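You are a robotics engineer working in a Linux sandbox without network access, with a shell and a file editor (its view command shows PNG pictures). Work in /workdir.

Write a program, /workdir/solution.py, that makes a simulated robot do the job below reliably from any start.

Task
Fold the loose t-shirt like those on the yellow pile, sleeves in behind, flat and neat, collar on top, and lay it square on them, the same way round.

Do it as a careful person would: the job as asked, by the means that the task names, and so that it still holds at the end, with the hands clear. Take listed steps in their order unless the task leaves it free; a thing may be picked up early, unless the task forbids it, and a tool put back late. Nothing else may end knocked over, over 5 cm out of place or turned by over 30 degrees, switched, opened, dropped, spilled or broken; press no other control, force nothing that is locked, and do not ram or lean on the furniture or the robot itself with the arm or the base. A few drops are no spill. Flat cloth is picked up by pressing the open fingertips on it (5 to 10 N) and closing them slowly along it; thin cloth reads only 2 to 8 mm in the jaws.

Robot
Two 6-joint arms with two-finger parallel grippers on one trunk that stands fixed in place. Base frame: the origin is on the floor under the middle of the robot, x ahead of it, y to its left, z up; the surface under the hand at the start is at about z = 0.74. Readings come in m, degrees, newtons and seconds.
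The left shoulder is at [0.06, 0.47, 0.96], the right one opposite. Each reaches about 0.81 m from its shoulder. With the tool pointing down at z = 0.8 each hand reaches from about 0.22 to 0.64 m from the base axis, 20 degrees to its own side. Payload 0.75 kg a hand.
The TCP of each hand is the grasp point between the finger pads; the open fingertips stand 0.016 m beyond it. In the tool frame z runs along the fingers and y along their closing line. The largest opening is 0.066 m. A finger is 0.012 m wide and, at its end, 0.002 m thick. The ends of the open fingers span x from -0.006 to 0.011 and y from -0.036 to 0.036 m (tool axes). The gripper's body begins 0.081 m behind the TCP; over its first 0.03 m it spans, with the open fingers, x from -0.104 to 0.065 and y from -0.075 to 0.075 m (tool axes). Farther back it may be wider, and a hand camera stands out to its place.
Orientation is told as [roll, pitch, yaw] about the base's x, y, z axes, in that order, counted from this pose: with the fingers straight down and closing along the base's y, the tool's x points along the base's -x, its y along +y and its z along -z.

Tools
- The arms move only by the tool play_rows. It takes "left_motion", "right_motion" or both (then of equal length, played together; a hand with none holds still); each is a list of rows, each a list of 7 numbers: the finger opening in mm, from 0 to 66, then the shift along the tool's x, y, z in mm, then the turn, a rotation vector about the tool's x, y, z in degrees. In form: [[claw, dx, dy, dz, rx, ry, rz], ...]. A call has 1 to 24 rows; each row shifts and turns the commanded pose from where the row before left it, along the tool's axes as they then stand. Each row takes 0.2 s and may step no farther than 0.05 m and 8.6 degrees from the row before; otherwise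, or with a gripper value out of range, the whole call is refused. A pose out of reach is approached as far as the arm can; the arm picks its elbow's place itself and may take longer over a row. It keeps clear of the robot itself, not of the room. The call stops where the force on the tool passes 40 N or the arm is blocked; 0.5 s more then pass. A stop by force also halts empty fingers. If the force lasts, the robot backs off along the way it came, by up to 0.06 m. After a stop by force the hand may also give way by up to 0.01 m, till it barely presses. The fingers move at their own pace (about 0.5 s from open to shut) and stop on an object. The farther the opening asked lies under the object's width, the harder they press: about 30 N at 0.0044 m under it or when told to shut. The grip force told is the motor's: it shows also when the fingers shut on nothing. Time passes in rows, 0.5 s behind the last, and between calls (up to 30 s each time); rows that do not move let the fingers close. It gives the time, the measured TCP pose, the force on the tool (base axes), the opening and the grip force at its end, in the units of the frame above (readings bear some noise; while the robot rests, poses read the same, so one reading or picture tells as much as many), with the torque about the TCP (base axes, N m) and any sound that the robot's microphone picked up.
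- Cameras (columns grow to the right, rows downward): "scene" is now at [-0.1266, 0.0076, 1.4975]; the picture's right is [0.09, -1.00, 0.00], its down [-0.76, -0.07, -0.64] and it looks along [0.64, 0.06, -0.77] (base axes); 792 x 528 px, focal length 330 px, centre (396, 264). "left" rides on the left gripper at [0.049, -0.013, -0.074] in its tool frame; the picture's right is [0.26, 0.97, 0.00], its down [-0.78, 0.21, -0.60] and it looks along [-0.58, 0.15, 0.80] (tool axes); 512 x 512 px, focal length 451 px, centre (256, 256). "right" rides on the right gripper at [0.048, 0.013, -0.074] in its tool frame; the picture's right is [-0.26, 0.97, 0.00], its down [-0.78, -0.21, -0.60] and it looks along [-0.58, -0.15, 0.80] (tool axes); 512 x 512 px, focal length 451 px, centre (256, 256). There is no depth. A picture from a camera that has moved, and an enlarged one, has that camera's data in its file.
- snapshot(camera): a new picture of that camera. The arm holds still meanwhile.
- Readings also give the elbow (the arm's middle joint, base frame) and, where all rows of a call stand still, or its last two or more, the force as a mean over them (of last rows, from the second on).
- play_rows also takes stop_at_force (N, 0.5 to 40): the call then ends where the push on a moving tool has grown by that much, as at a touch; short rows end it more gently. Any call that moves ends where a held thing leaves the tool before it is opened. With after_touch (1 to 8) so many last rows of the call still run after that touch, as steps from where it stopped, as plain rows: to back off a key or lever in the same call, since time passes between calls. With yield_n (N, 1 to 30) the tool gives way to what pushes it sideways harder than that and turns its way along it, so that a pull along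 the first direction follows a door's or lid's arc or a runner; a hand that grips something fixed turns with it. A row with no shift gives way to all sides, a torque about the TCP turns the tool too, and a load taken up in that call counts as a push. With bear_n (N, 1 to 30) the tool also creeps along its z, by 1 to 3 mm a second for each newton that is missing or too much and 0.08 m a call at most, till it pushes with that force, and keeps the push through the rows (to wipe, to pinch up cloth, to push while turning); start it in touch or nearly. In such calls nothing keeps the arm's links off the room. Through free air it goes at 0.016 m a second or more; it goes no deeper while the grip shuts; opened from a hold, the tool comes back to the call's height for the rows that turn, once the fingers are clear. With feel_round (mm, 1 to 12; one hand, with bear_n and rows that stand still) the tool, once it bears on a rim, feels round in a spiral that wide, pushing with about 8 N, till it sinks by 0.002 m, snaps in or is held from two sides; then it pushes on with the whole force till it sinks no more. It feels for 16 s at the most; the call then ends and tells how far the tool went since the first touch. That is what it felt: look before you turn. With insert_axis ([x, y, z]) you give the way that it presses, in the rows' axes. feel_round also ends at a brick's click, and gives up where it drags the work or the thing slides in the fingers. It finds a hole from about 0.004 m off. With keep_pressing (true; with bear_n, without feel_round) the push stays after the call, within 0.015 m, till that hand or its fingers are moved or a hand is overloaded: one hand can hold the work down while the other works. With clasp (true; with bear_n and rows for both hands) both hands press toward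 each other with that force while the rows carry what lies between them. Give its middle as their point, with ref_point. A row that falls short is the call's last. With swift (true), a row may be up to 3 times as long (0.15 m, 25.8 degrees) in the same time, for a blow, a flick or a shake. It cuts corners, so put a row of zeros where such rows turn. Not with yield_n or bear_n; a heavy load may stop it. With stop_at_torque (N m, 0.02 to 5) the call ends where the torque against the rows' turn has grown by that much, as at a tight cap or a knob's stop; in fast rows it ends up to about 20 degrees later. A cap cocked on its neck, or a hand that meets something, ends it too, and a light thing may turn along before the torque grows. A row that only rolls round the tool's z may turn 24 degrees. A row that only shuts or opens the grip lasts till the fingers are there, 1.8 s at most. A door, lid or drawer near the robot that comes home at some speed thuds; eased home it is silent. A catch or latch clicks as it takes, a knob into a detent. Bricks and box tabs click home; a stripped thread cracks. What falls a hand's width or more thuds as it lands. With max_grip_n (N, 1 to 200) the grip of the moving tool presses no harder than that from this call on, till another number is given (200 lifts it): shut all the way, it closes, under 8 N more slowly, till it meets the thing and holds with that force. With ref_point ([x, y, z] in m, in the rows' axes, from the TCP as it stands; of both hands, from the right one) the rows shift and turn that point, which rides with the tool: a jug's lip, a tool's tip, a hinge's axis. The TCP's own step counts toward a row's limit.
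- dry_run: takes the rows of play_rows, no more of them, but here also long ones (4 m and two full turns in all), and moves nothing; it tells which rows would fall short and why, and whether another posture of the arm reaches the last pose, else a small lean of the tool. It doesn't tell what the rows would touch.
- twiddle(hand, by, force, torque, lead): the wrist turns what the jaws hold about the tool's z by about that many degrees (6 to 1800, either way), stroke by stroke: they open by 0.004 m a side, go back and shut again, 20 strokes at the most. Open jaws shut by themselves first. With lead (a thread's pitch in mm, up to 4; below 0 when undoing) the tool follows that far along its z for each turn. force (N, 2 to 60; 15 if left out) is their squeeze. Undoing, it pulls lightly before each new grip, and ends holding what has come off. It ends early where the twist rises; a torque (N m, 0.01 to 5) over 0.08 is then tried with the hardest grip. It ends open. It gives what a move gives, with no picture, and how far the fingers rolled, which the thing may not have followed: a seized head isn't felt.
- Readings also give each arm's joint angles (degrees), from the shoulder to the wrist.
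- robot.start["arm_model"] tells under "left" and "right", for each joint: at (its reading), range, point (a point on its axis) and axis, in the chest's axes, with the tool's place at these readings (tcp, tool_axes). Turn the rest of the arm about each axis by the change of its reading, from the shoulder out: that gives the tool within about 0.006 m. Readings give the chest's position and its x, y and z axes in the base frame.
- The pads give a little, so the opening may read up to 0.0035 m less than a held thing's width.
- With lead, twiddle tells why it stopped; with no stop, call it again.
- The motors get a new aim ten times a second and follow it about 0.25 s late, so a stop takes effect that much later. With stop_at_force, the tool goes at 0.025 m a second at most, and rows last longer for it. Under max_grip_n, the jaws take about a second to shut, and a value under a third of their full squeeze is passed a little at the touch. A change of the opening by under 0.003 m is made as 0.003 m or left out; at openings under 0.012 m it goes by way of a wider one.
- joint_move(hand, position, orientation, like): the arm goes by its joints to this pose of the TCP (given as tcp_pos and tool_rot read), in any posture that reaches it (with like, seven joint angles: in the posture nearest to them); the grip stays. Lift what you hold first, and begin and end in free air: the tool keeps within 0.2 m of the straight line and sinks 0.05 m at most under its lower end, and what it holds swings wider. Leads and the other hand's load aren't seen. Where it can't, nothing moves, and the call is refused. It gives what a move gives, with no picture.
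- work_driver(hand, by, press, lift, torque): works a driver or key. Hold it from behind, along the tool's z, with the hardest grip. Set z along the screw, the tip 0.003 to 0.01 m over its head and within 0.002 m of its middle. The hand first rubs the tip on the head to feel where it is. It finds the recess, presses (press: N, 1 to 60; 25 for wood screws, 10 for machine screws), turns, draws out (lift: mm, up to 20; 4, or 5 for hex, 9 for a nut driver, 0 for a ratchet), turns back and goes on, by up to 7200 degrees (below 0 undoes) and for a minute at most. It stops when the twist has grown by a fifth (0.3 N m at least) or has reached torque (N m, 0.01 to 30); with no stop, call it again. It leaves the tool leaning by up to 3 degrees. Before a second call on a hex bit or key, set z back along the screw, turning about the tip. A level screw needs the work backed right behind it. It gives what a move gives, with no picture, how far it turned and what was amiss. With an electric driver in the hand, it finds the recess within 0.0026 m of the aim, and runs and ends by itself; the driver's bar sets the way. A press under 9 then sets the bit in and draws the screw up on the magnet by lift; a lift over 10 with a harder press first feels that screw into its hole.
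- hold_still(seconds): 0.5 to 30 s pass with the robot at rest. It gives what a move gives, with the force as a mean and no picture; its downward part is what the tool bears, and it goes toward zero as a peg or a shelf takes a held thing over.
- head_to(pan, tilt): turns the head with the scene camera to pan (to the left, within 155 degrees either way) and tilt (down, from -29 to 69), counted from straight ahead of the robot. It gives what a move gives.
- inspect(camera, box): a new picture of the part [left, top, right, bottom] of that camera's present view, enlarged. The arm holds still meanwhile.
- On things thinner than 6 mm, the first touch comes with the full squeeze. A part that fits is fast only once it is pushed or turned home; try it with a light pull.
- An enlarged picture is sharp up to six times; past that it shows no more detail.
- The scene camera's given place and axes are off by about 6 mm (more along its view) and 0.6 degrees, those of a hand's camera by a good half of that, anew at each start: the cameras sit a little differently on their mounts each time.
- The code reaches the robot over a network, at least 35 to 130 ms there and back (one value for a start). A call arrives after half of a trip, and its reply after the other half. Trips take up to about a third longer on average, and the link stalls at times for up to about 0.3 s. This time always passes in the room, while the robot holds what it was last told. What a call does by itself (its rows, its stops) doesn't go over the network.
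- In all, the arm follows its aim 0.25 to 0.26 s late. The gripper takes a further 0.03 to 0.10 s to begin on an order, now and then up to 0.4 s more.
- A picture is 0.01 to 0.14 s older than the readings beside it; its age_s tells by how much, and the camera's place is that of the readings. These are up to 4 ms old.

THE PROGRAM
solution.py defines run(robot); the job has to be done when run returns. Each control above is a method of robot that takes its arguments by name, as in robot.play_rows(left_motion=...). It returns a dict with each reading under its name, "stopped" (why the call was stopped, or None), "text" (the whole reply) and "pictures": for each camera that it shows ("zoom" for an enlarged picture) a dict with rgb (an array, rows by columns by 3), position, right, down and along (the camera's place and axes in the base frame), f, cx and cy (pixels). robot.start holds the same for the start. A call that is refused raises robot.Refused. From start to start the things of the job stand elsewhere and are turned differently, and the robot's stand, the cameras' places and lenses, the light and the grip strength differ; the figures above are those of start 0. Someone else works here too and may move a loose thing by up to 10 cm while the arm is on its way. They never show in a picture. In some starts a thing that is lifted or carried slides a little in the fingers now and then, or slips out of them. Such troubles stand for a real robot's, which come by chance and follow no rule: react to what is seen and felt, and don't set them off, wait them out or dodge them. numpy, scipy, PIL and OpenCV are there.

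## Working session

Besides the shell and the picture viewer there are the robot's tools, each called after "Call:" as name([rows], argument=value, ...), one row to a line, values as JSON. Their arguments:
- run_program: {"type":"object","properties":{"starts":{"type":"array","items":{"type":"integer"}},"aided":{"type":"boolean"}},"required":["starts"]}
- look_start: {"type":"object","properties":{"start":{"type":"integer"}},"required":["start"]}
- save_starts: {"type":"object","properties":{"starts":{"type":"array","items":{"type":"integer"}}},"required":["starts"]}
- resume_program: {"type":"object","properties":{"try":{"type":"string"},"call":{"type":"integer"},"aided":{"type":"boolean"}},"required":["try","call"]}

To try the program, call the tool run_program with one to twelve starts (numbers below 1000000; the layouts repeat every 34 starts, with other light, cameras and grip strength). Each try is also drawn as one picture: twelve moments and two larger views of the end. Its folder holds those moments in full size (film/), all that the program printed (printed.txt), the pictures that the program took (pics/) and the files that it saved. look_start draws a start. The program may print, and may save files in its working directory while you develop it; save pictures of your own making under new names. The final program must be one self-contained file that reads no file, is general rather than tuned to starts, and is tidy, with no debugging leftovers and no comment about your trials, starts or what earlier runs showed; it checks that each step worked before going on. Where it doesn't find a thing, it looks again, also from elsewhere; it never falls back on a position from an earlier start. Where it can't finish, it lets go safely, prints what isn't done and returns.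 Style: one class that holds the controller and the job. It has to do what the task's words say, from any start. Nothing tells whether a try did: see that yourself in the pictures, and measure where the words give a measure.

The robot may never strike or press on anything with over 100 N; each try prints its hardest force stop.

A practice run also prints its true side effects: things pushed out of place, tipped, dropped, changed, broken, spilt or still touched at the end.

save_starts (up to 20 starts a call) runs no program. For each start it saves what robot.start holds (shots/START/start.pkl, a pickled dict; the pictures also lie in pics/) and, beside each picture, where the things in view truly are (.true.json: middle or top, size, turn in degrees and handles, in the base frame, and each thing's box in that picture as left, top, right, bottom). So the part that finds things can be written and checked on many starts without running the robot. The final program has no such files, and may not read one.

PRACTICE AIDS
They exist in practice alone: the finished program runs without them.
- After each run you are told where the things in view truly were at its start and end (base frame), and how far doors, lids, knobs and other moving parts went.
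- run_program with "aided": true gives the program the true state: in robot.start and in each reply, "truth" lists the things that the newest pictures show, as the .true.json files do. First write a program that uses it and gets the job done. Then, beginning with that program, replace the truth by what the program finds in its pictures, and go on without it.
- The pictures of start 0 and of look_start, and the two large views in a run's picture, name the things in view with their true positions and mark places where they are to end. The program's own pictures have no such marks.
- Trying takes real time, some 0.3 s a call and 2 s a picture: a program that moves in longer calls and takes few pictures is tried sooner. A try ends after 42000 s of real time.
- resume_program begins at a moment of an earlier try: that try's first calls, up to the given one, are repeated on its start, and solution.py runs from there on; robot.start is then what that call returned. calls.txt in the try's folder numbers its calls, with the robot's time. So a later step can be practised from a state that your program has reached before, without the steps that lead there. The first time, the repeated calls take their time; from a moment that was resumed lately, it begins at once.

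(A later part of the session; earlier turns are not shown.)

```bash
cd /workdir/dev; sed -n 1,360p job.py
```

```text
class Unfinished(Exception):
    """The job cannot be finished."""


class Setback(Exception):
    """A step went wrong, but may be tried again."""


@dataclass
class Bite:
    """A pinch at the cloth's edge: one finger on the cloth, the other on the table beside it."""
    edge: np.ndarray        # the point of the outline that is taken
    out: float              # heading from the cloth over that point
    yaw: float              # of the tool
    lean: int = 0           # of the tool, at the least
    depth: float = 0.030    # of the inner finger inside the edge
    width: float = 0.038    # of the opening
    top: float = 0.0        # height of the cloth's layers
    dip: float = 0.0        # of the outer finger, to get down beside them
    scoop: float = 0.0      # 0 if both fingers close, 1 if the inner one stays where it is
    shift: np.ndarray = None

    @property
    def inner(self):
        return self.edge - self.depth * heading(self.out)

    @property
    def middle(self):
        return self.inner + self.width / 2 * heading(self.out)


class ShirtFolder:
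    """Folds the shirt on the table and lays it on its pile.

    Only one hand reaches the pile where it stands, so it is drawn to the middle of the table to take the
    shirt, and then put back.
    """

    PARK = {"left": (np.array([0.28, 0.49, 1.045]), tool(-30), 38),
            "right": (np.array([0.30, -0.30, 1.035]), tool(30), 38)}
    VIEWS = ((15, 50), (0, 56), (30, 45))   # of the head: pan, tilt
    HELD = 0.0008                           # the least opening with cloth in the jaws
    DIPS = (0, 2, 4, -1, 3, 6)              # added to a bite's dip after so many misses
    PRINT = np.array([-0.017, 0.001])       # where the print of a folded shirt lies, from its middle
    GRIP = (0.046, 0.024, 22, 6, 0.6)  # dev

    def __init__(self, robot):
        self.robot = robot
        self.reading = robot.start
        self.goal = {hand: (*self.pose(hand), 1000 * min(self.gap(hand), 0.066)) for hand in HANDS}
        self.trail = []                                         # the way the held cloth has come
        self.misses = dict.fromkeys(HANDS, 0)                   # empty pinches in the present step
        self.mounts = {hand: [] for hand in HANDS}              # errors of the hand cameras' places
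        self.offset = {hand: np.zeros(3) for hand in HANDS}     # from the head camera's places to the hands'
        self.window = self.pic = None                           # the head camera's picture of the table
        self.seen = []                                          # silhouettes of the shirt and of the pile
        self.shirt = self.outline = self.yaw = None             # its measures when open, and how it lies now
        self.pile = self.size = self.home = None
        self.stacked = False

    # Arms

    def pose(self, hand):
        """The place of the fingertips' middle and the tool's axes, as read."""
        axes = Rotation.from_euler("xyz", self.reading[f"{hand}_tool_rot"], degrees=True).as_matrix() @ DOWNWARD
        return self.reading[f"{hand}_tcp_pos"] + axes @ TIP, axes

    def gap(self, hand):
        return self.reading[f"{hand}_finger_gap"]

    def move(self, stations, step=0.046):
        """Go through stations of {hand: (tip, axes, opening in mm)}; False if the robot stopped early."""
        path, last = [], self.goal
        for station in stations:
            station = {hand: (*within_reach(hand, tip, axes), gap) for hand, (tip, axes, gap) in station.items()}
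            count = max(max(np.linalg.norm(tip - last[hand][0]) / step,
                            np.degrees(np.linalg.norm(twist(last[hand][1], axes))) / 8.5)
                        for hand, (tip, axes, _) in station.items())
            for share in np.linspace(0, 1, int(count) + 2)[1:]:
                path.append({hand: (last[hand][0] + share * (tip - last[hand][0]), blend(last[hand][1], axes, share),
                                    last[hand][2] + share * (gap - last[hand][2]))
                             for hand, (tip, axes, gap) in station.items()})
            last = station
        return all(self.play(path[i:i + 24]) for i in range(0, len(path), 24))

    def play(self, path):
        motions, goal = {}, dict(self.goal)
        for hand in path[0]:
            rows = motions[f"{hand}_motion"] = []
            for tip, axes, gap in (row[hand] for row in path):
                old_tip, old_axes, _ = goal[hand]
                shift = old_axes.T @ (tip - axes @ TIP - old_tip) + TIP
                rows.append(np.r_[np.clip(gap, 0, 66), 1000 * shift, np.degrees(twist(old_axes, axes))].tolist())
                goal[hand] = tip, axes, gap
        self.reading, self.goal = self.robot.play_rows(**motions), goal
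        stopped = self.reading["stopped"] or "now the measured" in self.reading["text"]
        if stopped:
            for hand in path[0]:
                self.goal[hand] = *self.pose(hand), self.goal[hand][2]
        return not stopped

    def park(self):
        """Lift the hands straight up, and take them out of the view."""
        for _ in range(3):
            lifted = {hand: (np.r_[tip[:2], max(tip[2], min(tip[2] + 0.06, TABLE + 0.14))], axes, gap)
                      for hand, (tip, axes, gap) in self.goal.items()}
            self.move([lifted, self.PARK])
            if all(np.linalg.norm(self.pose(hand)[0] - self.PARK[hand][0]) < 0.02 for hand in HANDS):
                return
            self.goal = {hand: (*self.pose(hand), self.goal[hand][2]) for hand in HANDS}

    # Eyes

    def face(self, pan, tilt):
        self.robot.head_to(pan=pan, tilt=tilt)
        pic = self.robot.snapshot(camera="scene")["pictures"]["scene"]
        uv = project(pic, [flat((x, y)) for x in (0.2, 0.8) for y in (-0.34, 0.62)])
        size = np.array(pic["rgb"].shape[1::-1]) - 1
        self.window = np.clip([uv.min(0), uv.max(0)], 0, size).astype(int).ravel().tolist()

    def table_picture(self):
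        return self.robot.inspect(camera="scene", box=self.window)["pictures"]["zoom"]

    def hand_picture(self, hand):
        pic = dict(self.robot.snapshot(camera=hand)["pictures"][hand])
        error = mount_error(pic, *self.pose(hand), self.gap(hand)) if self.gap(hand) > 0.02 else None
        if error is not None:
            self.mounts[hand].append(error)
        if self.mounts[hand]:
            right, down = np.median(self.mounts[hand], 0)
            pic["position"] = pic["position"] + right * pic["right"] + down * pic["down"]
        return pic

    def tell_apart(self):
        """The silhouettes of the shirt and of the pile; one of them is still where it was."""
        found = outlines(self.pic)[:2]
        if self.stacked:
            return found[:1] * 2
        if len(found) == 1 and self.seen:
            still = max(self.seen, key=lambda old: (distances(old, found[0]) < 0.005).mean())
            found = [still, *outlines(self.pic, still)[:1]]
        if len(found) < 2:
            return []
        return min(permutations(found), key=lambda pair: min(
            (np.linalg.norm(centroid(new) - centroid(old)) for new, old in zip(pair, self.seen)), default=0))

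    def look(self, height=0.003):
        """Clear the view, and find the pile and the outline of the shirt, whose edge lies at this height."""
        self.park()
        for view in (None, *self.VIEWS) if self.window else self.VIEWS:
            if view:
                self.face(*view)
            self.pic = self.table_picture()
            seen = self.tell_apart()
            if seen:
                break
        else:
            raise Unfinished("the shirt and its pile are not both in sight")
        self.seen = seen
        self.trace(height)
        self.pile, size = fit_box(self.pic["position"], seen[1], self.size, 0.0 if self.pile is None else self.pile[2])
        self.note("pile", self.pile, size)
        if self.size is None:
            self.size = size

    def trace(self, height):
        eye = self.pic["position"]
        self.outline = eye[:2] + (self.seen[0] - eye[:2]) * (1 - height / (eye[2] - TABLE))

    def check_unmoved(self):
        """With the hands about to touch down, see that things still lie as in the last look."""
        pic = self.table_picture()
        now = border(pic, TABLE)
        now = now[distances(now, np.vstack(self.seen)) < 0.11]
        self.note("moved", (distances(now, border(self.pic, TABLE)) > 0.01).sum(), len(now))
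        if (distances(now, border(self.pic, TABLE)) > 0.01).sum() > 80:
            raise Setback("things keep being moved")
        return pic

    def find_open(self, folded=0):
        """The frame of the shirt (hem's middle, toward the collar) that lies open, or with one side folded."""
        self.look()
        if self.shirt is None:
            frame, self.shirt = measure_shirt(self.outline)
            return frame
        model = self.shirt["outline"].copy()
        if folded:
            model[:, 1] = folded * np.minimum(folded * model[:, 1], self.half_width(model[:, 0]))
        about = centroid(self.outline)
        origin = about - spin(self.yaw) @ centroid(model)
        points = origin + model[folded * model[:, 1] <= 0] @ spin(self.yaw).T
        shift, angle, gaps = register(self.outline, points[::4], about, 0.024, 30, 0.0075)
        self.note("track", shift, round(angle, 1), round((gaps < 0.012).mean(), 2))
        if (gaps < 0.015).mean() < 0.35:
            raise Setback("the shirt does not lie flat")
        return np.r_[(origin - about - shift) @ spin(angle) + about, self.yaw - angle]

    def find_folded(self, height, lengths):
        """The frame of the middle of the folded shirt, whose length must lie within these limits."""
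        self.look(height)
        corners, yaw = fit_corners(self.outline, self.yaw)
        frame = np.r_[corners.mean(0), yaw]
        self.note("folded", frame, 1000 * local(frame, corners).ravel())
        if not lengths[0] < np.ptp(local(frame, corners)[:, 0]) / self.shirt["length"] < lengths[1]:
            raise Setback("the shirt has not taken the shape that it should")
        return frame

    def find_strip(self):
        return self.find_folded(0.005, (0.75, 1.2))

    def find_packet(self):
        return self.find_folded(0.012, (0.35, 0.68))

    def corner(self, point, out):
        """The point of the outline near a place that stands out farthest along a heading."""
        near = self.outline[np.linalg.norm(self.outline - point[:2], axis=1) < 0.045]
        if not len(near):
            raise Setback("the shirt's edge is not where it should be")
        ahead = near @ heading(out)[:2]
        return flat(near[ahead > ahead.max() - 0.002].mean(0))

    def end_point(self, frame, v):
        """The point of the folded shirt's lower end that lies this far off its axis."""
        uv = local(frame, self.outline)
        u = uv[(np.abs(uv[:, 1] - v) < 0.007) & (uv[:, 0] < 0), 0]
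        if not len(u):
            raise Setback("the folded shirt is too narrow")
        return place(frame, np.median(u), v)

    def aim(self, hand, bite, above):
        """Set the bite by where the hand's own camera sees the cloth's edge.

        That camera is unsure along the way that it looks, so there the picture from above is asked.
        """
        points = border(self.hand_picture(hand), TABLE + 0.002 + bite.top / 4) - bite.shift[:2]
        points = points[np.linalg.norm(points - bite.edge[:2], axis=1) < 0.065]
        shift = np.zeros(3)
        if len(points) >= 25:
            seen, _, gaps = register(self.outline, points, bite.edge[:2], 0.028)
            self.note("aim", hand, len(points), 1000 * seen, 1000 * (bite.shift[:2] + seen), round((gaps < 0.004).mean(), 2))
            shift[:2] = seen * ((gaps < 0.004).mean() > 0.6)
        if bite.lean:
            way, ahead = heading(bite.yaw), find_tips(above, *self.pose(hand))
            wanted = 0.3 * shift @ way if ahead is None else 0.003 - ahead - bite.shift @ way
            shift += (wanted - shift @ way) * way
            self.note("tips", hand, ahead, 1000 * (bite.shift + shift))
        bite.shift = bite.shift + shift

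    # Handling cloth

    def slide(self, frame, goal, spots, top, route):
        """Press on the cloth at spots {hand: (u, v, tool's yaw)} and take its frame to the goal.

        In a large turn, the route's points (x, y, yaw) bend the way that the spots' middle takes.
        """
        centre = np.mean([spot[:2] for spot in spots.values()], 0)
        start, end = (np.r_[place(f, *centre)[:2], f[2]] for f in (frame, goal))
        points = [start, *np.array(route if abs(goal[2] - frame[2]) > 45 else ()), end]

        def station(share, height):
            now = curve(points, share)
            poses = {}
            for hand, (u, v, yaw) in spots.items():
                arm = np.array([u, v]) - centre
                arm *= 1 + 0.008 * min(1, 3 * share) / max(np.linalg.norm(arm), 0.01)   # keeps the cloth taut
                poses[hand] = place(now, *arm, height), tool(now[2] + yaw), 30 if len(spots) > 1 else 64
            return poses

        way = np.abs(np.diff(points, axis=0)).sum(0)
        shares = np.linspace(0, 1, int(max(np.hypot(*way[:2]) / 0.022, way[2] / 6, 3)) + 2)
        self.move([station(0, top + 0.06), station(0, top + 0.02)])
        for hand in spots:
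            if not self.mounts[hand]:
                self.hand_picture(hand)
        self.check_unmoved()
        self.move([station(0, top + 0.004), station(0, -0.008)] + [station(share, -0.008) for share in shares]
                  + [station(1, height) for height in (-0.008, top + 0.02, top + 0.06)])
        reached = min(shares, key=lambda share: sum(np.linalg.norm(twist(axes, self.goal[hand][1]))
                                                    for hand, (_, axes, _) in station(share, 0).items()))
        self.yaw = curve(points, reached)[2]

    def bring(self, find, goal, slack, spots, top=0.0, route=()):
        """Slide the cloth until it lies within slack (x, y, yaw) of the goal, as the hands reckon places."""
        for attempt in range(4):
            frame = find()
            self.yaw = frame[2]
            felt = frame + np.mean([self.offset[hand] for hand in spots], 0)
            self.note("bring", felt - goal)
            if (np.abs(felt - goal) < np.multiply(slack, 1 + attempt / 6)).all():
                return frame
            if attempt < 3:
                self.slide(felt, np.array(goal), spots, top, route)
        raise Setback("the shirt does not slide to where the hands can work on it")

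    def shut(self, bites, press):
        """Close the fingers slowly while they bear on the cloth; False if the robot stopped early."""
        rows = [{} for _ in range(int(max(1000 * self.gap(hand) - 9 for hand in bites) / 5) + 3)]
        for hand, bite in bites.items():
            (tip, axes, gap), at = self.goal[hand], self.pose(hand)[0]
            tip = np.r_[tip[:2], at[2] - press * give(hand, at)]
            gaps = [*np.linspace(min(gap, max(1000 * self.gap(hand), 9)), 9, len(rows) - 1), 0]
            for row, gap, closed in zip(rows, gaps, gaps[0] - np.maximum(gaps, 9)):
                row[hand] = tip - bite.scoop * closed / 2000 * heading(bite.out), axes, gap
        return self.play(rows)

    def pinch(self, bites):
        """Take the cloth with both hands; a hand that shuts on nothing tries once more."""
        def over(hands, height, press=0.0):
            poses = {}
            for hand in hands:
                bite = bites[hand]
                tip = bite.middle + bite.shift
                dip = 1.9 + 1.6 * away(hand, tip) @ heading(bite.out) + bite.dip
                dip += self.DIPS[self.misses[hand] % len(self.DIPS)]
                axes = turn(heading(bite.out + 90), dip) @ level(hand, tip, bite.yaw, bite.lean)
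                if height:
                    tip = tip + (height + bite.top) * UP
                else:
                    touch = 0.007 * np.hypot(*axes[:2, 2])      # leaning fingers touch with their edge
                    tip = tip + (touch - press * give(hand, tip)) * UP - 0.005 * away(hand, tip)
                poses[hand] = tip, axes, 1000 * bite.width
            return poses

        todo = list(bites)
        for hand in todo:
            bites[hand].shift = self.offset[hand]
        self.move([over(todo, 0.075), over(todo, 0.02)])
        above = self.check_unmoved()
        for hand in todo:
            self.aim(hand, bites[hand], above)
            self.offset[hand] = bites[hand].shift
        for press in (1, 1.2):
            self.move([over(todo, height) for height in (0.018, 0.008, 0)] + [over(todo, 0, 0.85)] * 2)
            self.shots(todo, "pressed")  # dev
            any(self.shut({hand: bites[hand] for hand in todo}, press) for _ in range(3))
            self.shots(todo, "pinched")  # dev
            todo = [hand for hand in todo if self.gap(hand) < self.HELD]
            if not todo:
                self.trail = [{hand: (self.pose(hand)[0] + 0.004 * UP, self.goal[hand][1], 0) for hand in bites}]
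                return
            before = {hand: bites[hand].shift for hand in todo}
            for hand in todo:
                self.misses[hand] += 1
            self.move([over(todo, 0.012), over(todo, 0.04), over(todo, 0.02)])
            above = self.table_picture()
            for hand in todo:
                self.aim(hand, bites[hand], above)
            if any(np.linalg.norm(bites[hand].shift - before[hand]) > 0.015 for hand in todo):
                break
        raise Setback("the fingers get no hold of the cloth")

    def carry(self, stations, step=0.046, commit=0):
        """Take held cloth along. If it slips out before the last commit stations, lay it back as it was."""
        while stations:
            count = len(stations)
            if not self.move(stations, step):
                count = 1 + np.argmin([np.linalg.norm(s["left"][0] - self.pose("left")[0]) for s in stations])
            self.trail, stations = self.trail + stations[:count], stations[count:]
```

```bash
cd /workdir/dev; sed -n 361,700p job.py; cat devlog.py; cat e16.py
```

```text
            if min(map(self.gap, self.trail[0])) < self.HELD and len(stations) >= commit:
                raise Setback("the cloth slips out of the fingers")

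    def let_go(self):
        """Lay what the hands still hold back the way it has come."""
        if any(gap == 0 for _, _, gap in self.goal.values()):
            self.move(self.trail[::-1], 0.03)
            self.release()

    def release(self, wipe=0.0, ways=(0, 0), opening=26):
        """Open the hands and lift them; on the way they can wipe the pinched edge flat along these headings."""
        self.trail = []
        steps = ((0, 0), (0, 0), (0.4, 0.004), (0.8, 0.016), (1, 0.04), (1, 0.08))
        self.move([{hand: (tip + share * wipe * heading(way) + up * UP, axes, max(gap, opening))
                    for (hand, (tip, axes, gap)), way in zip(self.goal.items(), ways)} for share, up in steps])

    # Folding

    def half_width(self, u):
        """Of the folded shirt; the lower half is a little narrower, so that it stays hidden."""
        return self.shirt["half"] * (0.53 + 0.025 * np.asarray(u) / self.shirt["length"])

    def excess_width(self, frame, side):
        """How far the held fold lies outside its place, at the sleeve and at the hem; None if it is hidden."""
        points = border(self.table_picture(), TABLE + 0.003)
        points = points[distances(points, self.outline) < 0.2]
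        u, v = local(frame, points).T
        resting = points[(side * v < 0.03) & (u < 0.46)]
        if len(resting) < 40:
            return None
        shift, angle, _ = register(self.outline, resting[::2], place(frame, 0.2, 0)[:2], 0.012)
        u, v = local(np.r_[place(frame, 0.2, 0)[:2] + shift, frame[2] + angle], points).T + [[0.2], [0]]
        fold = (np.abs(side * v - 0.11) < 0.045) & (u > 0.02) & (u < 0.385)
        if fold.sum() < 40 or np.ptp(u[fold]) < 0.08:
            return None
        at = np.array([0.36, 0.02])
        self.note("rest", len(resting), 1000 * shift, round(angle, 1), fold.sum(), round(u[fold].max(), 2))
        return side * np.polyval(fit_line(u[fold], v[fold]), at) - self.half_width(at)

    def fold_side(self, frame, side):
        """Fold one side over with its sleeve. The collar lies to the left."""
        yaw, inward = frame[2], heading(frame[2] - 90 * side)
        cuff, hem = place(frame, *(self.shirt["cuff"] * [1, side])), place(frame, 0, self.shirt["half"] * side)
        bites = {"left": Bite(self.corner(cuff, yaw + 76 * side), yaw + 76 * side, yaw - 180 - 14 * side),
                 "right": Bite(self.corner(hem, yaw + 135 * side), yaw + 135 * side, yaw + 45 * side)}
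        ends = {"left": (turn(heading(yaw), 18 * side) @ tool(yaw - 180 + 14 * side), 0.035, 0.046),
                "right": (tool(yaw - 30 * side), 0.024, 0.010)}
        self.pinch(bites)
        stations = [{} for _ in range(14)]
        for hand, (axes, height, slack) in ends.items():
            u, v = local(frame, bites[hand].inner)
            start, travel = flat(self.pose(hand)[0]), 2 * (abs(v) - self.half_width(u)) - slack
            for station, share in zip(stations, np.linspace(0, 1, len(stations) + 1)[1:]):
                along = travel * (share + (1 - np.cos(np.pi * share)) / 2) / 2
                up = 0.45 * travel * np.sin(np.pi * share) + 0.003 + share * (height - 0.003)
                station[hand] = start + along * inward + up * UP, blend(self.goal[hand][1], axes, share), 0
        self.carry(stations, commit=5)
        for _ in range(5):
            excess = self.excess_width(frame, side)
            self.note("excess", None if excess is None else 1000 * excess)
            if excess is None or excess.max() < 0.003:
                break
            pulls = dict(zip(HANDS, np.clip(1.8 * excess, 0, 0.025)))
            self.move([{hand: (tip + pulls[hand] * inward, axes, 0) for hand, (tip, axes, _) in self.goal.items()}], 0.01)
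        self.release(0.008, [yaw - 90 * side] * 2)
        self.look()
        widest = (side * local(frame, self.outline)[:, 1]).max()
        self.note("widest", widest)
        if widest > self.shirt["half"] + 0.02:
            raise Setback("a side of the shirt does not stay folded")

    def fold_first_side(self):
        frame = self.bring(self.find_open, (0.526, -0.19, 90), (0.016, 0.035, 6),
                           {"left": (0.33, 0.09, -92), "right": (0.11, -0.09, -2)},
                           route=[(0.48, -0.03, 40), (0.57, 0.10, 118)])
        self.fold_side(frame, 1)

    def fold_second_side(self):
        frame = self.bring(lambda: self.find_open(1), (0.34, -0.18, 90), (0.018, 0.035, 6),
                           {"left": (0.395, 0.01, -150), "right": (0.07, 0.0, -30)}, 0.008)
        self.fold_side(frame, -1)

    def fold_in_half(self):
        """Turn the shirt so that its hem is near, and lay its lower half over the sleeves."""
        frame = self.bring(self.find_strip, (0.495, 0.0, 0), (0.015, 0.03, 7),
                           {"left": (0.08, 0.0, -45), "right": (-0.152, 0.0, 90)}, 0.015, [(0.44, 0.0, 40)])
        bites = {hand: Bite(self.end_point(frame, 0.06 * s), frame[2] + 180, frame[2] - 90 * s, 37, 0.027, 0.036, 0.006, 0.5)
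                 for hand, s in SIDE.items()}
        first = np.mean([local(frame, bite.middle)[0] for bite in bites.values()])
        collar = local(frame, self.outline)[:, 0].max()
        self.pinch(bites)
        axes = {hand: self.goal[hand][1] for hand in HANDS}

        def station(u, height, aside=0.0):
            return {hand: (place(frame, u, 0.065 * s + aside, height) + bites[hand].shift, axes[hand], 0)
                    for hand, s in SIDE.items()}

        def extent(height):
            """Where the cloth on the table begins and ends along its axis, and how far off it the shoulders lie."""
            u, v = local(frame, border(self.table_picture(), TABLE + height)).T
            ends = u[(np.abs(v) < 0.07) & (u > first) & (u < collar + 0.02)]
            if len(ends) < 30:
                return None
            sides = [v[(np.abs(s * v - 0.09) < 0.04) & (np.abs(ends.max() - u - 0.07) < 0.035)] for s in (1, -1)]
            aside = np.mean([np.median(side) for side in sides]) if min(map(len, sides)) > 5 else 0.0
            return *np.percentile(ends, [4, 99]), aside

        self.carry([station(first + 0.02 * share, 0.2 * share) for share in np.linspace(0.1, 1, 10)])
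        seen = extent(0.004)
        self.note("drawn", collar, seen)
        collar, aside = (collar - 0.09, 0.0) if seen is None else seen[1:]
        last = collar - 0.09
        path = [(last - 0.19 * (1 - np.sin(a)), 0.04 + 0.135 * np.cos(a)) for a in np.radians(np.linspace(15, 90, 11))]
        path = [*np.linspace((first + 0.02, 0.2), path[0], 5)[1:-1], *path]
        self.carry([station(*point, aside) for point in path], 0.034, commit=5)
        for _ in range(3):
            seen = extent(0.012)
            self.note("length", seen, None if seen is None else collar - seen[0])
            excess = 0.0 if seen is None else collar - seen[0] - 0.522 * self.shirt["length"]
            if excess < 0.003:
                break
            last += min(1.8 * excess, 0.02)
            self.move([station(last, 0.04, aside)], 0.01)
        self.release(0.022, [frame[2]] * 2, 32)
        self.find_packet()

    def turn_round(self):
        """Turn the folded shirt so that its fold is far, and take it to the right of the middle."""
        return self.bring(self.find_packet, (0.435, -0.125, 180), (0.015, 0.02, 7), {"right": (-0.01, 0.0, -112)}, 0.025,
                          [(0.42, -0.06, 0)])

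    # Stacking

    def draw_pile(self, goal):
        """Press on the pile and draw it to the goal, keeping to the near side of the table."""
        start, end = (frame + self.offset["left"] for frame in (self.pile, goal))
        via = (start + end) / 2
        if abs(start[1] - end[1]) > 0.15:
            via[0] = min(via[0], min(start[0], end[0]) + 0.02)

        def station(share, height):
            at = curve([start, via, end], share)
            return {"left": (flat(at, height), tool(at[2] - via[2]), 62)}

        height = self.size[2] + 0.016
        self.move([station(0, height + 0.06), station(0, height + 0.016), station(0, height + 0.008)])
        self.check_unmoved()
        self.home = self.pile if self.home is None else self.home
        for height in np.arange(height, 0.0, -0.007):
            before = self.pose("left")[0][2]
            if not self.move([station(0, height)]) or before - self.pose("left")[0][2] < 0.003:
                break
        top = self.pose("left")[0][2] - TABLE
        self.note("top", top, height)
        shares = np.linspace(0, 1, int(max(np.linalg.norm((end - start)[:2]) / 0.022, abs(end - start)[2] / 4)) + 3)
        self.move([station(share, top - 0.01) for share in (0, shares[1] / 3, *shares[1:], 1)]
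                  + [station(1, top + height) for height in (0.03, 0.08)])

    def bring_pile(self, goal, slack):
        """Draw the pile until it stands within slack (x, y, yaw) of the goal."""
        for attempt in range(4):
            self.note("bring pile", self.pile - goal)
            if (np.abs(self.pile - goal) < np.multiply(slack, 1 + attempt / 3)).all():
                return
            if attempt < 3:
                self.draw_pile(goal)
                self.look()
        raise Setback("the pile does not slide to its place")

    def take_packet(self, frame):
        """Pinch the corners of the open end, shoulders and hem together, and lift them a little."""
        du, dv, diag, dip, scoop = self.GRIP
        self.trace(0.005)
        near, bites = local(frame, self.outline)[:, 0].min(), {}
        for hand, s in SIDE.items():
            corner = self.corner(place(frame, near + 0.025, 0.09 * s), frame[2] + 125 * s)
            u, v = local(frame, corner)
            self.note("corner", hand, round(1000 * (u - near)), round(1000 * v))
            out, depth = frame[2] + 180 - diag * s, np.hypot(du, dv)
            edge = place(frame, u + du, v - dv * s) + depth * heading(out)
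            bites[hand] = Bite(edge, out, frame[2] - (90 + diag) * s, 37, depth, depth + 0.01, 0.016, dip, scoop)
        self.pinch(bites)
        self.carry([{hand: (flat(tip, 0.11) + 0.02 * heading(frame[2]), axes, 0)
                     for hand, (tip, axes, _) in self.goal.items()}], 0.02)
        held = np.mean([self.pose(hand)[0] for hand in HANDS], 0)
        u, v = local(np.r_[held[:2], frame[2]], border(self.table_picture(), held[2])).T
        u = u[(np.abs(v) < 0.115) & (np.abs(u + 0.075) < 0.125)]
        self.shots(HANDS, "lifted")  # dev
        self.note("lift check", len(u), len(u) and round(1000 * np.percentile(u, 3)))
        if len(u) > 10 and np.percentile(u, 3) < -0.085:
            for hand in HANDS:
                self.misses[hand] += 1
            raise Setback("the fingers get the hem without the shoulders")

    def lay_miss(self):
        """How far the fold lies short of its place, left and right, and how far aside the held end is; or None."""
        pic, top = self.table_picture(), TABLE + self.size[2]
        mark = find_print(pic, self.pile, top + 0.03)
        if mark is None:
            return None
        mark = local(self.pile, mark)
        fold = find_fold(pic, self.pile, mark, top + 0.012)
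        if fold is None:
            short = np.full(2, self.PRINT[0] - mark[0])
        else:
            short = -self.size[0] / 2 - np.array([0.011, 0.007]) - np.polyval(fold, [0.065, -0.065])
        self.note("miss", 1000 * mark, fold is None, 1000 * short, round(1000 * (mark[1] - self.PRINT[1] + 0.6 * (short[0] - short[1]))))
        return short, mark[1] - self.PRINT[1] + 0.6 * (short[0] - short[1])

    def lay_down(self, half):
        """Drape the hanging shirt over the pile's near edge, and draw it on until the folds are flush."""
        frame = self.pile + np.mean(list(self.offset.values()), 0)
        lead, aside = np.array([0.0, 0.011]), 0.006
        path = ((-0.13, 0.155), (-0.08, 0.136), (-0.03, 0.115), (0.01, 0.085), (0.028, 0.055), (0.036, 0.03))

        def station(u, height):
            return {hand: (place(frame, u + ahead, aside + half * s, self.size[2] + height), tool(frame[2] - 65 * s, 41), 0)
                    for (hand, s), ahead in zip(SIDE.items(), lead)}

        self.carry([station(path[0][0], 0.21), station(*path[0])], 0.03)
        self.shot("hang")  # dev
        for attempt in range(3):
            self.move([station(*point) for point in path], 0.018)
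            short, off = self.lay_miss() or (np.full(2, 0.02), 0.0)
            if attempt == 2 or (abs(off) < 0.006 + 0.003 * attempt and short.min() > -0.005):
                break
            self.move([station(*point) for point in path[::-1]], 0.025)
            lead, aside = lead + np.clip(short - 0.015, -0.025, 0.02), aside - np.clip(off, -0.04, 0.04)
            self.shot("hang")  # dev
        for _ in range(4):
            lead = lead + np.clip(0.8 * short, 0, 0.025)
            lead = np.minimum(lead, lead.min() + 0.03)
            self.note("lead", 1000 * lead, round(1000 * aside))
            self.move([station(*path[-1])], 0.008)
            short, _ = self.lay_miss() or (np.zeros(2), 0.0)
            if short.max() < 0.005:
                break
        self.shot("last")  # dev

    def lay_on_pile(self):
        """Take the folded shirt by its open end, and lay it, front up, on the pile beside it."""
        frame = self.turn_round() - [0, 0, 180]
        before = centroid(self.seen[0])
        self.bring_pile(np.array([0.40, frame[1] + 0.305, -12]), (0.015, 0.015, 7))
        if np.linalg.norm(centroid(self.seen[0]) - before) > 0.008:
            raise Setback("things keep being moved")
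        self.take_packet(frame)
        left, right = (self.pose(hand)[0][:2] for hand in HANDS)
        grip, half = np.r_[(left + right) / 2, frame[2]], np.linalg.norm(left - right) / 2
        self.carry([{hand: (place(grip, u, (half + more) * s, height), tool(frame[2] - yaw * s, 41), 0)
                     for hand, s in SIDE.items()}
                    for u, more, height, yaw in ((0.0, 0.001, 0.2, 105), (-0.02, 0.004, 0.27, 85))], 0.03)
        self.shot("hang")  # dev
        self.lay_down(half + 0.007)
        held, ways = self.goal, [self.pile[2] + 25 * s for s in SIDE.values()]
        self.move([{hand: (tip + 0.016 * share * heading(way), axes, 8 + 32 * share)    # the near fingers stay put
                    for (hand, (tip, axes, _)), way in zip(held.items(), ways)} for share in (0.25, 0.6, 1)])
        self.release(0.028, ways, 40)
        self.stacked, self.size = True, self.size + [0.0, 0.0, 0.025]
        self.smooth(held)

    def smooth(self, held, height=0.018):
        """Stroke lightly from the chest over the places that the hands have held, to lay the shoulders flat."""
        frame = 0, 0, self.pile[2]
        stroke = ((-0.08, 0, 0.07), (-0.075, 0, 0.018), (-0.055, 0, 0), (0.05, 0.012, 0), (0.065, 0.016, 0.02), (0.065, 0.016, 0.06))
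        self.move([{hand: (tip + place(frame, u, v * SIDE[hand], height + up - 0.03 - TABLE), axes, 20)
                    for hand, (tip, axes, _) in held.items()} for u, v, up in stroke], 0.02)

    def check_stack(self):
        self.look()
        mark = find_print(self.pic, self.pile, TABLE + self.size[2])
        gaps = box_gaps(self.pic["position"], self.seen[1], self.pile, self.size)
        self.note("stack", None if mark is None else 1000 * local(self.pile, mark), 1000 * np.percentile(gaps, [0, 50, 95, 100]))
        if mark is None or np.linalg.norm(local(self.pile, mark) - self.PRINT) > 0.03 or gaps.max() > 0.045:
            raise Unfinished("it has not come to lie square there")

    def push_pile(self, hand, length, swing, error):
        """Push the pile along an arc with the fingertips, low on its right side. Returns where it should end."""
        contact = np.clip(0.0056 * np.radians(swing) / length, -0.04, 0.04)

        def station(share, back, height):
            frame = veer(self.pile, share * length, share * swing)
            tip = place(frame, contact, -self.size[1] / 2 - 0.004 - error[0] - back, height) + self.offset[hand]
            return {hand: (tip, tool(frame[2] + 90 - error[1], 35), 62)}

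        shares = np.linspace(0, 1, int(length / 0.016) + 3)
        while hand == "right" and len(shares) > 3 and not reaches(hand, *station(shares[-1], 0, 0.006)[hand][:2]):
            shares = shares[:-1]
        self.move([station(0, 0.033, 0.2), station(0, 0.033, 0.05)])
        self.check_unmoved()
        self.move([station(0, *pose) for pose in ((0.033, 0.028), (0.031, 0.016), (0.027, 0.01), (0.016, 0.007))]
                  + [station(share, 0, 0.006) for share in shares]
                  + [station(shares[-1], *pose) for pose in ((0, 0.006), (0.028, 0.02), (0.035, 0.2))])
        return veer(self.pile, shares[-1] * length, shares[-1] * swing)

    def put_pile_back(self):
        """With the shirt on it, the pile is pushed from the side, so that the shirt is not creased."""
        if self.home is None:
            return
        self.look()
        errors = {hand: np.zeros(2) for hand in HANDS}      # by how much a push ends ahead, and turned
        for _ in range(6 * self.stacked):
            length, swing = first_arc(self.pile, self.home)
            self.note("push", self.pile - self.home, round(length, 3), round(swing, 1))
            if length < 0.01:
                break
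            begin = place(self.pile, 0, -self.size[1] / 2 - 0.03), tool(self.pile[2] + 90, 35)
            hand = "right" if reaches("right", *begin) and not reaches("left", *begin) else "left"
            self.pile = planned = self.push_pile(hand, length, swing, errors[hand])
            self.look()
            errors[hand] += np.clip([local(planned, self.pile)[1], self.pile[2] - planned[2]], [-0.02, -8], [0.02, 8])
            self.note("pushed", hand, 1000 * local(planned, self.pile), round(self.pile[2] - planned[2], 1), errors[hand])
        self.bring_pile(self.home, (0.028, 0.028, 15) if self.stacked else (0.008, 0.008, 3))

    # The job

    def insist(self, step):
        """Do a step; after a setback, begin it anew with a fresh look."""
        self.misses = dict.fromkeys(HANDS, 0)
        for attempt in range(4):
            try:
                return step()
            except (Setback, self.robot.Refused) as setback:
                self.note("SETBACK", setback)
                self.let_go()
                if attempt == 3:
                    raise Unfinished(setback)

    def work(self):
        jobs = {"the shirt is not folded and on its pile":
                (self.fold_first_side, self.fold_second_side, self.fold_in_half, self.lay_on_pile,
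                 self.check_stack),
                "the pile is not back in its place": (self.put_pile_back,)}
        for failure, steps in jobs.items():
            try:
                for step in steps:
                    self.insist(step)
            except Unfinished as reason:
                print(f"Not done: {failure}, as {reason}.")
        self.park()


import pickle, sys, time, traceback
np.set_printoptions(precision=3, suppress=True, linewidth=220)
_LOG = open('log.txt', 'w')
class Dev(ShirtFolder):
    k = 0; t0 = time.time(); stage = ''
    TAGS = {'fold_first_side': 'A', 'fold_second_side': 'B', 'fold_in_half': 'H', 'lay_on_pile': 'L', 'put_pile_back': 'P', 'check_stack': 'C'}
    def note(self, *words):
        print(*[w.round(1) if isinstance(w, np.ndarray) and w.size and np.abs(w).max() > 3 and len(w) != 3 else w for w in words], file=_LOG, flush=True)
    def insist(self, step):
        self.stage = self.TAGS.get(step.__name__, 'X'); self.note('#### step', step.__name__); return super().insist(step)
    def save(self, name, pic):
        self.k += 1
        pickle.dump({'pic': pic, 'read': {k: v for k, v in self.reading.items() if k != 'pictures'}, 'outline': self.outline, 'truth': self.robot.truth}, open(f'v{self.k:02d}_{name}.pkl', 'wb'))
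    def table_picture(self, name=None):
        name = self.stage + (name or {'look': 'look', 'check_unmoved': 'hover'}.get(sys._getframe(1).f_code.co_name, 'held'))
        pic = super().table_picture(); self.save(name, pic)
        self.note(f'== v{self.k:02d} {name} call={self.robot.n} t={self.reading["time"]:.0f} real={time.time()-self.t0:.0f}')
        if 'hover' in name: return pic
        for t in self.robot.truth or []:
            if 'loose' in t['name']: self.note('   truth', {k: v for k, v in t.items() if k not in ('box', 'name')})
        self.note('   piles', [(t['centre'], round(t['yaw'] + 90)) for t in self.robot.truth or [] if t['name'] == 'folded t-shirt'])
        return pic
    shot = table_picture
    def hand_picture(self, hand, name='above'):
        pic = super().hand_picture(hand); self.save(f'{self.stage}{name}_{hand}', pic); return pic
    def shots(self, hands, name):
        for hand in hands: self.save(f'{self.stage}{name}_{hand}', self.robot.snapshot(camera=hand)['pictures'][hand])
    def play(self, path, *a):
        want = dict(path[-1]); ok = super().play(path, *a); l = self.reading
        text = [x for x in l['text'].split('\n') if x and not x.startswith(('left_', 'right_', 'time', 'chest', 'head', 'left joints', 'right joints', 'stops so far', 'truth'))]
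        self.note(f'  #{self.robot.n} n={len(path)}', *[f"{h[0]}:{self.pose(h)[0]} e={(1000*(self.pose(h)[0]-want[h][0])).round().astype(int)} F={np.round(l[h+'_wrist_force']).astype(int)} g={1000*self.gap(h):.1f}" for h in want], text or l['stopped'] or '')
        return ok
class Counter:
    def __init__(s, robot): s._r = robot; s.n = 0; s.start = robot.start; s.Refused = robot.Refused; s.truth = None
    def __getattr__(s, name):
        def call(**kw):
            s.n += 1; r = getattr(s._r, name)(**kw); s.truth = r.get('truth'); return r
        return call
class Dev2(Dev):
    def view(self):
        self.stage='S'; self.park(); self.table_picture('look')
    def smooth(self, held):
        self.view()
        for kind, h in self.PLAN:
            self.note('STROKE', kind, h)
            if kind == 's': super().smooth(held, h)
            else:
                frame = 0, 0, self.pile[2]
                self.move([{hand: (tip + place(frame, u, -0.025 * SIDE[hand], up - 0.03 - TABLE), axes, 30) for hand, (tip, axes, _) in held.items()}
                           for u, up in ((-0.135, 0.09), (-0.135, 0.04), (-0.135, h), (-0.135, h), (-0.135, 0.09))], 0.02)
            self.view()
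def run(robot):
    sid = start_id(robot); job = Dev2(Counter(robot))
    k = [1,2,4,5,8,11,12,14,17,18,19,13].index(sid)
    h = (0.022, 0.016, 0.010)[k % 3]
    job.PLAN = [('s', h), ('s', h - 0.006)] + [('p', 0.008)] * (k % 2)
    job.note('start', sid, job.PLAN)
    try: job.work()
    except Exception: job.note(traceback.format_exc())
```

```bash
cd /workdir/runs; for s in 4 11 13 17; do echo "=== $s"; grep -n -E "SETBACK|#### step|force|Force|stop" 017_start$s/log.txt | cut -c1-260; done
```

```text
=== 4
2:#### step fold_first_side
52:#### step fold_second_side
78:  #50 n=14 l:[0.478 0.156 0.849] e=[116   1  73] F=[0 0 0] g=2.2 r:[ 0.443 -0.17   0.789] e=[51 -2 24] F=[1 0 1] g=0.0 ['stopped in row 8 (right hand): the held thing left the tool; the commanded pose is now the measured one']
79:SETBACK the cloth slips out of the fingers
132:#### step fold_in_half
177:#### step lay_on_pile
290:#### step check_stack
297:#### step put_pile_back
=== 11
2:#### step fold_first_side
47:#### step fold_second_side
78:SETBACK the fingers get no hold of the cloth
130:#### step fold_in_half
164:  #99 n=8 l:[0.272 0.074 0.746] e=[-1 -6  8] F=[2 0 0] g=0.0 ['stopped in row 8 (left hand): the force on the tool passed its limit at 40 N (the readings are from after the stop); the commanded pose is now the measured one']
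171:SETBACK the fingers get no hold of the cloth
227:#### step lay_on_pile
275:  #160 n=13 l:[ 0.355 -0.038  0.746] e=[-2 -7 12] F=[0 1 4] g=8.4 r:[ 0.339 -0.152  0.759] e=[-1  6 12] F=[0 0 1] g=9.0 ['stopped in row 12 (left hand): the held thing left the tool; the commanded pose is now the measured one']
340:#### step check_stack
347:#### step put_pile_back
=== 13
2:#### step fold_first_side
52:#### step fold_second_side
103:#### step fold_in_half
143:SETBACK the fingers get no hold of the cloth
198:#### step lay_on_pile
321:#### step check_stack
328:#### step put_pile_back
=== 17
2:#### step fold_first_side
38:  #25 n=8 l:[0.28  0.139 0.743] e=[ 4 -4  7] F=[-1  1  4] g=28.1 r:[ 0.372 -0.187  0.742] e=[3 5 8] F=[-2 -1  4] g=27.4 ['stopped in row 3 (right hand): the held thing left the tool; the commanded pose is now the measured one']
59:#### step fold_second_side
116:#### step fold_in_half
171:#### step lay_on_pile
213:  #113 n=21 l:[0.388 0.476 0.796] e=[-19 286 -77] F=[ 1 -2  7] g=62.6 ['stopped in row 4 (left hand): the force on the tool passed its limit at 51 N (the readings are from after the stop); the commanded pose is now the measured one']
246:  #131 n=5 l:[ 0.349 -0.034  0.755] e=[ 4  4 19] F=[-5  6  6] g=60.8 r:[ 0.345 -0.181  0.758] e=[ 4  2 19] F=[-3 -4  9] g=63.0 ['stopped in row 5 (right hand): the force on the tool passed its limit at 49 N (the readings are from after the stop); the comma
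313:#### step check_stack
320:#### step put_pile_back
```

```bash
cd /workdir/runs; sed -n '52,100p' 017_start4/log.txt | grep -v "truth\|piles" | cut -c1-240; echo ======; sed -n '62,100p' 017_start11/log.txt | grep -v "truth\|piles" | cut -c1-240; echo ...;  sed -n '148,200p' 017_start11/log.txt | grep -v "truth\|piles" | cut -c1-240
```

```text
#### step fold_second_side
  #33 n=2 l:[0.281 0.487 1.043] e=[ 1 -3 -2] F=[4 1 1] g=38.4 r:[ 0.301 -0.299  1.031] e=[ 1  1 -4] F=[5 4 1] g=36.7 
== v17 Blook call=34 t=48 real=1037
pile [  0.435   0.475 -22.811] [0.195 0.168 0.061]
track [0.006 0.002] -3.0 1.0
bring [ 0.167 -0.026  2.25 ]
  #35 n=11 l:[0.481 0.188 0.773] e=[0 0 4] F=[-5  4  2] g=29.4 r:[ 0.505 -0.137  0.773] e=[1 0 4] F=[-7 -4  2] g=30.7 
== v18 Bhover call=36 t=51 real=1048
moved 3 1209
  #37 n=14 l:[0.327 0.227 0.798] e=[ -2   4 -11] F=[-1  1 -3] g=29.4 r:[ 0.337 -0.123  0.795] e=[ -3  -5 -14] F=[ 0 -1 -3] g=30.2 
  #38 n=10 l:[0.279 0.491 1.038] e=[-1  1 -7] F=[ 0  0 -4] g=38.4 r:[ 0.302 -0.299  1.031] e=[ 2  1 -4] F=[4 2 1] g=39.1 
== v19 Blook call=39 t=58 real=1182
pile [  0.435   0.475 -22.77 ] [0.195 0.168 0.061]
track [0.005 0.002] 0.8 1.0
bring [ 0.003  0.    -0.75 ]
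  #40 n=14 l:[0.597 0.159 0.763] e=[0 2 2] F=[-4  3  2] g=38.4 r:[ 0.499 -0.171  0.768] e=[-1  2  7] F=[-3 -2  1] g=39.1 
== v20 Bhover call=41 t=62 real=1194
moved 0 1484
aim left 58 [-4.8 -3.6] [-9.5 -4.9] 1.0
aim right 61 [-1.5  0. ] [-10.5 -13.4] 1.0
  #44 n=5 l:[0.592 0.157 0.741] e=[5 1 7] F=[-2  2  5] g=38.4 r:[ 0.499 -0.171  0.745] e=[ 5  5 12] F=[ 0 -1  8] g=39.1 
  #47 n=9 l:[0.593 0.152 0.741] e=[ 6 -4 12] F=[-5  3  6] g=2.3 r:[ 0.497 -0.169  0.744] e=[4 7 9] F=[1 2 7] g=1.8 
  #50 n=14 l:[0.478 0.156 0.849] e=[116   1  73] F=[0 0 0] g=2.2 r:[ 0.443 -0.17   0.789] e=[51 -2 24] F=[1 0 1] g=0.0 ['stopped in row 8 (right hand): the held thing left the tool; the commanded pose is now the measured one']
SETBACK the cloth slips out of the fingers
  #51 n=8 l:[0.592 0.15  0.749] e=[-1 -2  4] F=[-10   5   2] g=2.2 r:[ 0.495 -0.17   0.754] e=[-2 -1  6] F=[-7 -4  1] g=0.0 
  #52 n=6 l:[0.587 0.152 0.803] e=[ -6   0 -21] F=[-1  0 -4] g=26.3 r:[ 0.492 -0.173  0.808] e=[ -5  -4 -20] F=[-2 -2 -4] g=26.0 
  #53 n=13 l:[0.284 0.486 1.041] e=[ 4 -4 -4] F=[ 4 -1  2] g=38.2 r:[ 0.304 -0.298  1.034] e=[ 4  2 -1] F=[5 3 2] g=38.0 
== v27 Blook call=54 t=87 real=2165
pile [  0.435   0.475 -22.776] [0.195 0.168 0.061]
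track [0.004 0.002] 0.0 1.0
bring [ 0.02  -0.007 -0.75 ]
  #55 n=10 l:[0.357 0.207 0.776] e=[1 0 7] F=[-2  3  2] g=29.3 r:[ 0.361 -0.12   0.775] e=[ 1 -3  6] F=[-2 -4  2] g=29.0 
== v28 Bhover call=56 t=90 real=2176
moved 0 1075
  #57 n=10 l:[0.327 0.225 0.8  ] e=[-2  2 -9] F=[ 0  1 -4] g=29.3 r:[ 0.338 -0.124  0.795] e=[ -2  -6 -14] F=[-1 -2 -4] g=29.0 
  #58 n=10 l:[0.279 0.49  1.037] e=[-1  0 -8] F=[ 1 -1 -4] g=38.2 r:[ 0.3   -0.295  1.034] e=[ 0  5 -1] F=[4 2 0] g=38.0 
== v29 Blook call=59 t=96 real=2286
pile [  0.435   0.475 -22.747] [0.195 0.168 0.061]
track [ 0.004 -0.   ] -0.4 1.0
bring [0.005 0.001 0.36 ]
  #60 n=14 l:[0.588 0.155 0.765] e=[2 1 4] F=[-6  3  1] g=38.2 r:[ 0.502 -0.164  0.77 ] e=[4 3 9] F=[2 1 0] g=38.0 
======
pile [ 0.462  0.504 -3.8  ] [0.19  0.166 0.062]
track [0.004 0.   ] 0.0 1.0
bring [ 0.003 -0.003  0.   ]
  #37 n=14 l:[0.594 0.16  0.77 ] e=[5 0 9] F=[2 0 1] g=36.3 r:[ 0.498 -0.18   0.766] e=[2 3 5] F=[-4 -3  2] g=38.4 
== v19 Bhover call=38 t=55 real=1121
moved 0 1250
aim left 44 [-5.5 -2.5] [-1.1 10.7] 1.0
aim right 59 [0.24 0.24] [ 1.3 -7.5] 1.0
  #41 n=5 l:[0.583 0.159 0.74 ] e=[ 3 -2  7] F=[-6  4  3] g=36.3 r:[ 0.496 -0.181  0.743] e=[ 4  4 10] F=[2 1 4] g=38.4 
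  #44 n=8 l:[0.584 0.155 0.74 ] e=[ 5 -5 12] F=[-4  0  7] g=0.0 r:[ 0.495 -0.181  0.743] e=[ 3  5 10] F=[-2 -1  6] g=2.4 
  #47 n=3 l:[0.58  0.158 0.757] e=[-3  0 -4] F=[-3  0  0] g=38.1 
== v26 Bheld call=48 t=84 real=2440
aim left 66 [ 21.  -16.5] [19.9 -5.8] 0.98
SETBACK the fingers get no hold of the cloth
  #50 n=6 l:[0.578 0.159 0.818] e=[ -6   1 -23] F=[-2  2 -4] g=38.1 r:[ 0.487 -0.187  0.796] e=[ -5  -2 -17] F=[ 0  0 -3] g=26.4 
  #51 n=13 l:[0.284 0.489 1.044] e=[ 4 -1 -1] F=[4 1 2] g=38.1 r:[ 0.301 -0.298  1.028] e=[ 1  2 -7] F=[5 3 1] g=36.3 
== v28 Blook call=52 t=90 real=2542
pile [ 0.462  0.504 -3.802] [0.19  0.166 0.062]
track [0.004 0.   ] 1.5 0.97
bring [ 0.018 -0.012 -1.5  ]
  #53 n=10 l:[0.361 0.203 0.771] e=[3 0 2] F=[-3  3  1] g=29.1 r:[ 0.36  -0.124  0.774] e=[ 0 -2  5] F=[-1 -2  2] g=30.3 
== v29 Bhover call=54 t=92 real=2552
moved 0 901
  #55 n=10 l:[0.328 0.225 0.798] e=[ -2   2 -11] F=[-2  0 -3] g=29.1 r:[ 0.338 -0.125  0.794] e=[ -2  -7 -15] F=[ 0  0 -3] g=30.3 
  #56 n=10 l:[0.278 0.489 1.037] e=[-2 -1 -8] F=[ 0  0 -2] g=38.1 r:[ 0.302 -0.298  1.032] e=[ 2  2 -3] F=[4 3 2] g=38.4 
== v30 Blook call=57 t=98 real=2661
pile [ 0.462  0.504 -3.835] [0.19  0.166 0.062]
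track [ 0.004 -0.   ] -0.8 1.0
bring [ 0.006 -0.001  0.75 ]
  #58 n=13 l:[0.586 0.164 0.768] e=[ 3 -2  7] F=[ 3 -2  1] g=38.1 r:[ 0.501 -0.165  0.766] e=[0 1 5] F=[-5 -3  3] g=38.4 
== v31 Bhover call=59 t=102 real=2675
moved 0 1208
...
bring [-0.013  0.011  2.816]
  #84 n=13 l:[0.278 0.069 0.772] e=[2 0 5] F=[-2  3  3] g=35.4 r:[ 0.279 -0.066  0.773] e=[-2  1  6] F=[-2 -4  2] g=35.4 
== v45 Hhover call=85 t=152 real=4073
moved 1 890
aim left 34 [-1.1 24.2] [-2.2 34.6] 1.0
tips left None [-1.375 17.656  0.   ]
aim right 75 [-4.3  6.3] [-2.78  0.76] 1.0
tips right 0.00600000000000004 [-2.589 -3.131  0.   ]
  #88 n=5 l:[0.279 0.076 0.747] e=[ 7 -4  9] F=[0 0 4] g=35.4 r:[ 0.277 -0.064  0.75 ] e=[ 3  5 12] F=[-2 -5 10] g=36.0 
  #91 n=8 l:[0.275 0.077 0.745] e=[ 3 -4  7] F=[0 1 2] g=0.0 r:[ 0.277 -0.064  0.75 ] e=[3 5 9] F=[0 0 5] g=3.6 
  #94 n=3 l:[0.28  0.073 0.772] e=[ 5 -3  5] F=[0 0 2] g=36.0 
== v52 Hheld call=95 t=166 real=4559
tips left None [-1.375 17.656  0.   ]
  #97 n=5 l:[0.278 0.076 0.748] e=[ 6 -5 10] F=[-4  7 12] g=36.3 
  #99 n=8 l:[0.272 0.074 0.746] e=[-1 -6  8] F=[2 0 0] g=0.0 ['stopped in row 8 (left hand): the force on the tool passed its limit at 40 N (the readings are from after the stop); the commanded pose is now the measured one']
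  #100 n=2 l:[0.274 0.073 0.746] e=[ 2 -1 10] F=[-7 16 21] g=0.6 
  #102 n=3 l:[0.278 0.073 0.774] e=[ 3 -3  7] F=[ 1 -1  2] g=35.7 
== v56 Hheld call=103 t=172 real=4869
tips left None [-1.375 17.656  0.   ]
SETBACK the fingers get no hold of the cloth
  #105 n=6 l:[0.272 0.077 0.835] e=[ -3   1 -12] F=[-1  0 -3] g=35.7 r:[ 0.275 -0.068  0.817] e=[ 1  1 -4] F=[ 1  2 -3] g=25.8 
  #106 n=12 l:[0.281 0.488 1.043] e=[ 1 -2 -2] F=[-3 -1 -4] g=38.7 r:[ 0.297 -0.3    1.032] e=[-3  0 -3] F=[ 2  1 -3] g=37.8 
== v58 Hlook call=107 t=178 real=4948
pile [ 0.462  0.504 -3.831] [0.19  0.166 0.062]
folded [0.472 0.005 2.484] [-215.    80.7 -210.1  -80.7  211.8  -86.7  213.3   86.7]
bring [-0.025  0.012  2.484]
  #108 n=14 l:[0.553 0.014 0.782] e=[ 2 -2  6] F=[ 2 -2  1] g=29.7 r:[0.32  0.009 0.793] e=[ 1  3 17] F=[ 1 -2  2] g=31.8 
== v59 Hhover call=109 t=182 real=4959
moved 0 688
  #110 n=10 l:[0.575 0.001 0.788] e=[ -8   1 -28] F=[-1  0 -2] g=29.7 r:[0.334 0.    0.803] e=[ -1   0 -13] F=[ 0  0 -3] g=28.8 
  #111 n=16 l:[0.289 0.49  1.043] e=[ 9  0 -2] F=[3 0 2] g=38.7 r:[ 0.302 -0.3    1.036] e=[2 0 1] F=[5 3 2] g=37.8 
== v60 Hlook call=112 t=188 real=5057
pile [ 0.462  0.504 -3.777] [0.19  0.166 0.062]
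folded [ 0.493 -0.009  0.93 ] [-217.3   80.1 -211.9  -80.2  214.   -86.9  215.2   86.9]
bring [-0.004 -0.002  0.93 ]
  #113 n=13 l:[0.285 0.067 0.768] e=[-2  2  1] F=[-2  3  3] g=35.7 r:[ 0.291 -0.073  0.781] e=[ 2  3 14] F=[-3 -3  3] g=37.8 
== v61 Hhover call=114 t=192 real=5066
moved 1 919
aim left 35 [-1.  -5.3] [-2.4 12.4] 1.0
tips left 3.469446951953614e-17 [-2.115 -3.035  0.   ]
aim right 67 [-0.4  4. ] [-2.979  0.869] 1.0
tips right 0.007000000000000041 [-2.899 -4.048  0.   ]
  #117 n=5 l:[0.286 0.045 0.747] e=[ 2 -3 10] F=[-4 12 15] g=36.0 r:[ 0.292 -0.073  0.754] e=[ 5  8 16] F=[-1  0  2] g=37.8 
  #120 n=8 l:[0.286 0.043 0.747] e=[ 2 -6  9] F=[0 2 8] g=3.9 r:[ 0.291 -0.074  0.753] e=[4 6 7] F=[2 3 1] g=3.0 
  #123 n=10 l:[0.301 0.05  0.925] e=[ -6   0 -16] F=[ 0  0 -4] g=3.6 r:[ 0.306 -0.082  0.936] e=[-2 -1 -5] F=[ 0  0 -4] g=3.0 
```

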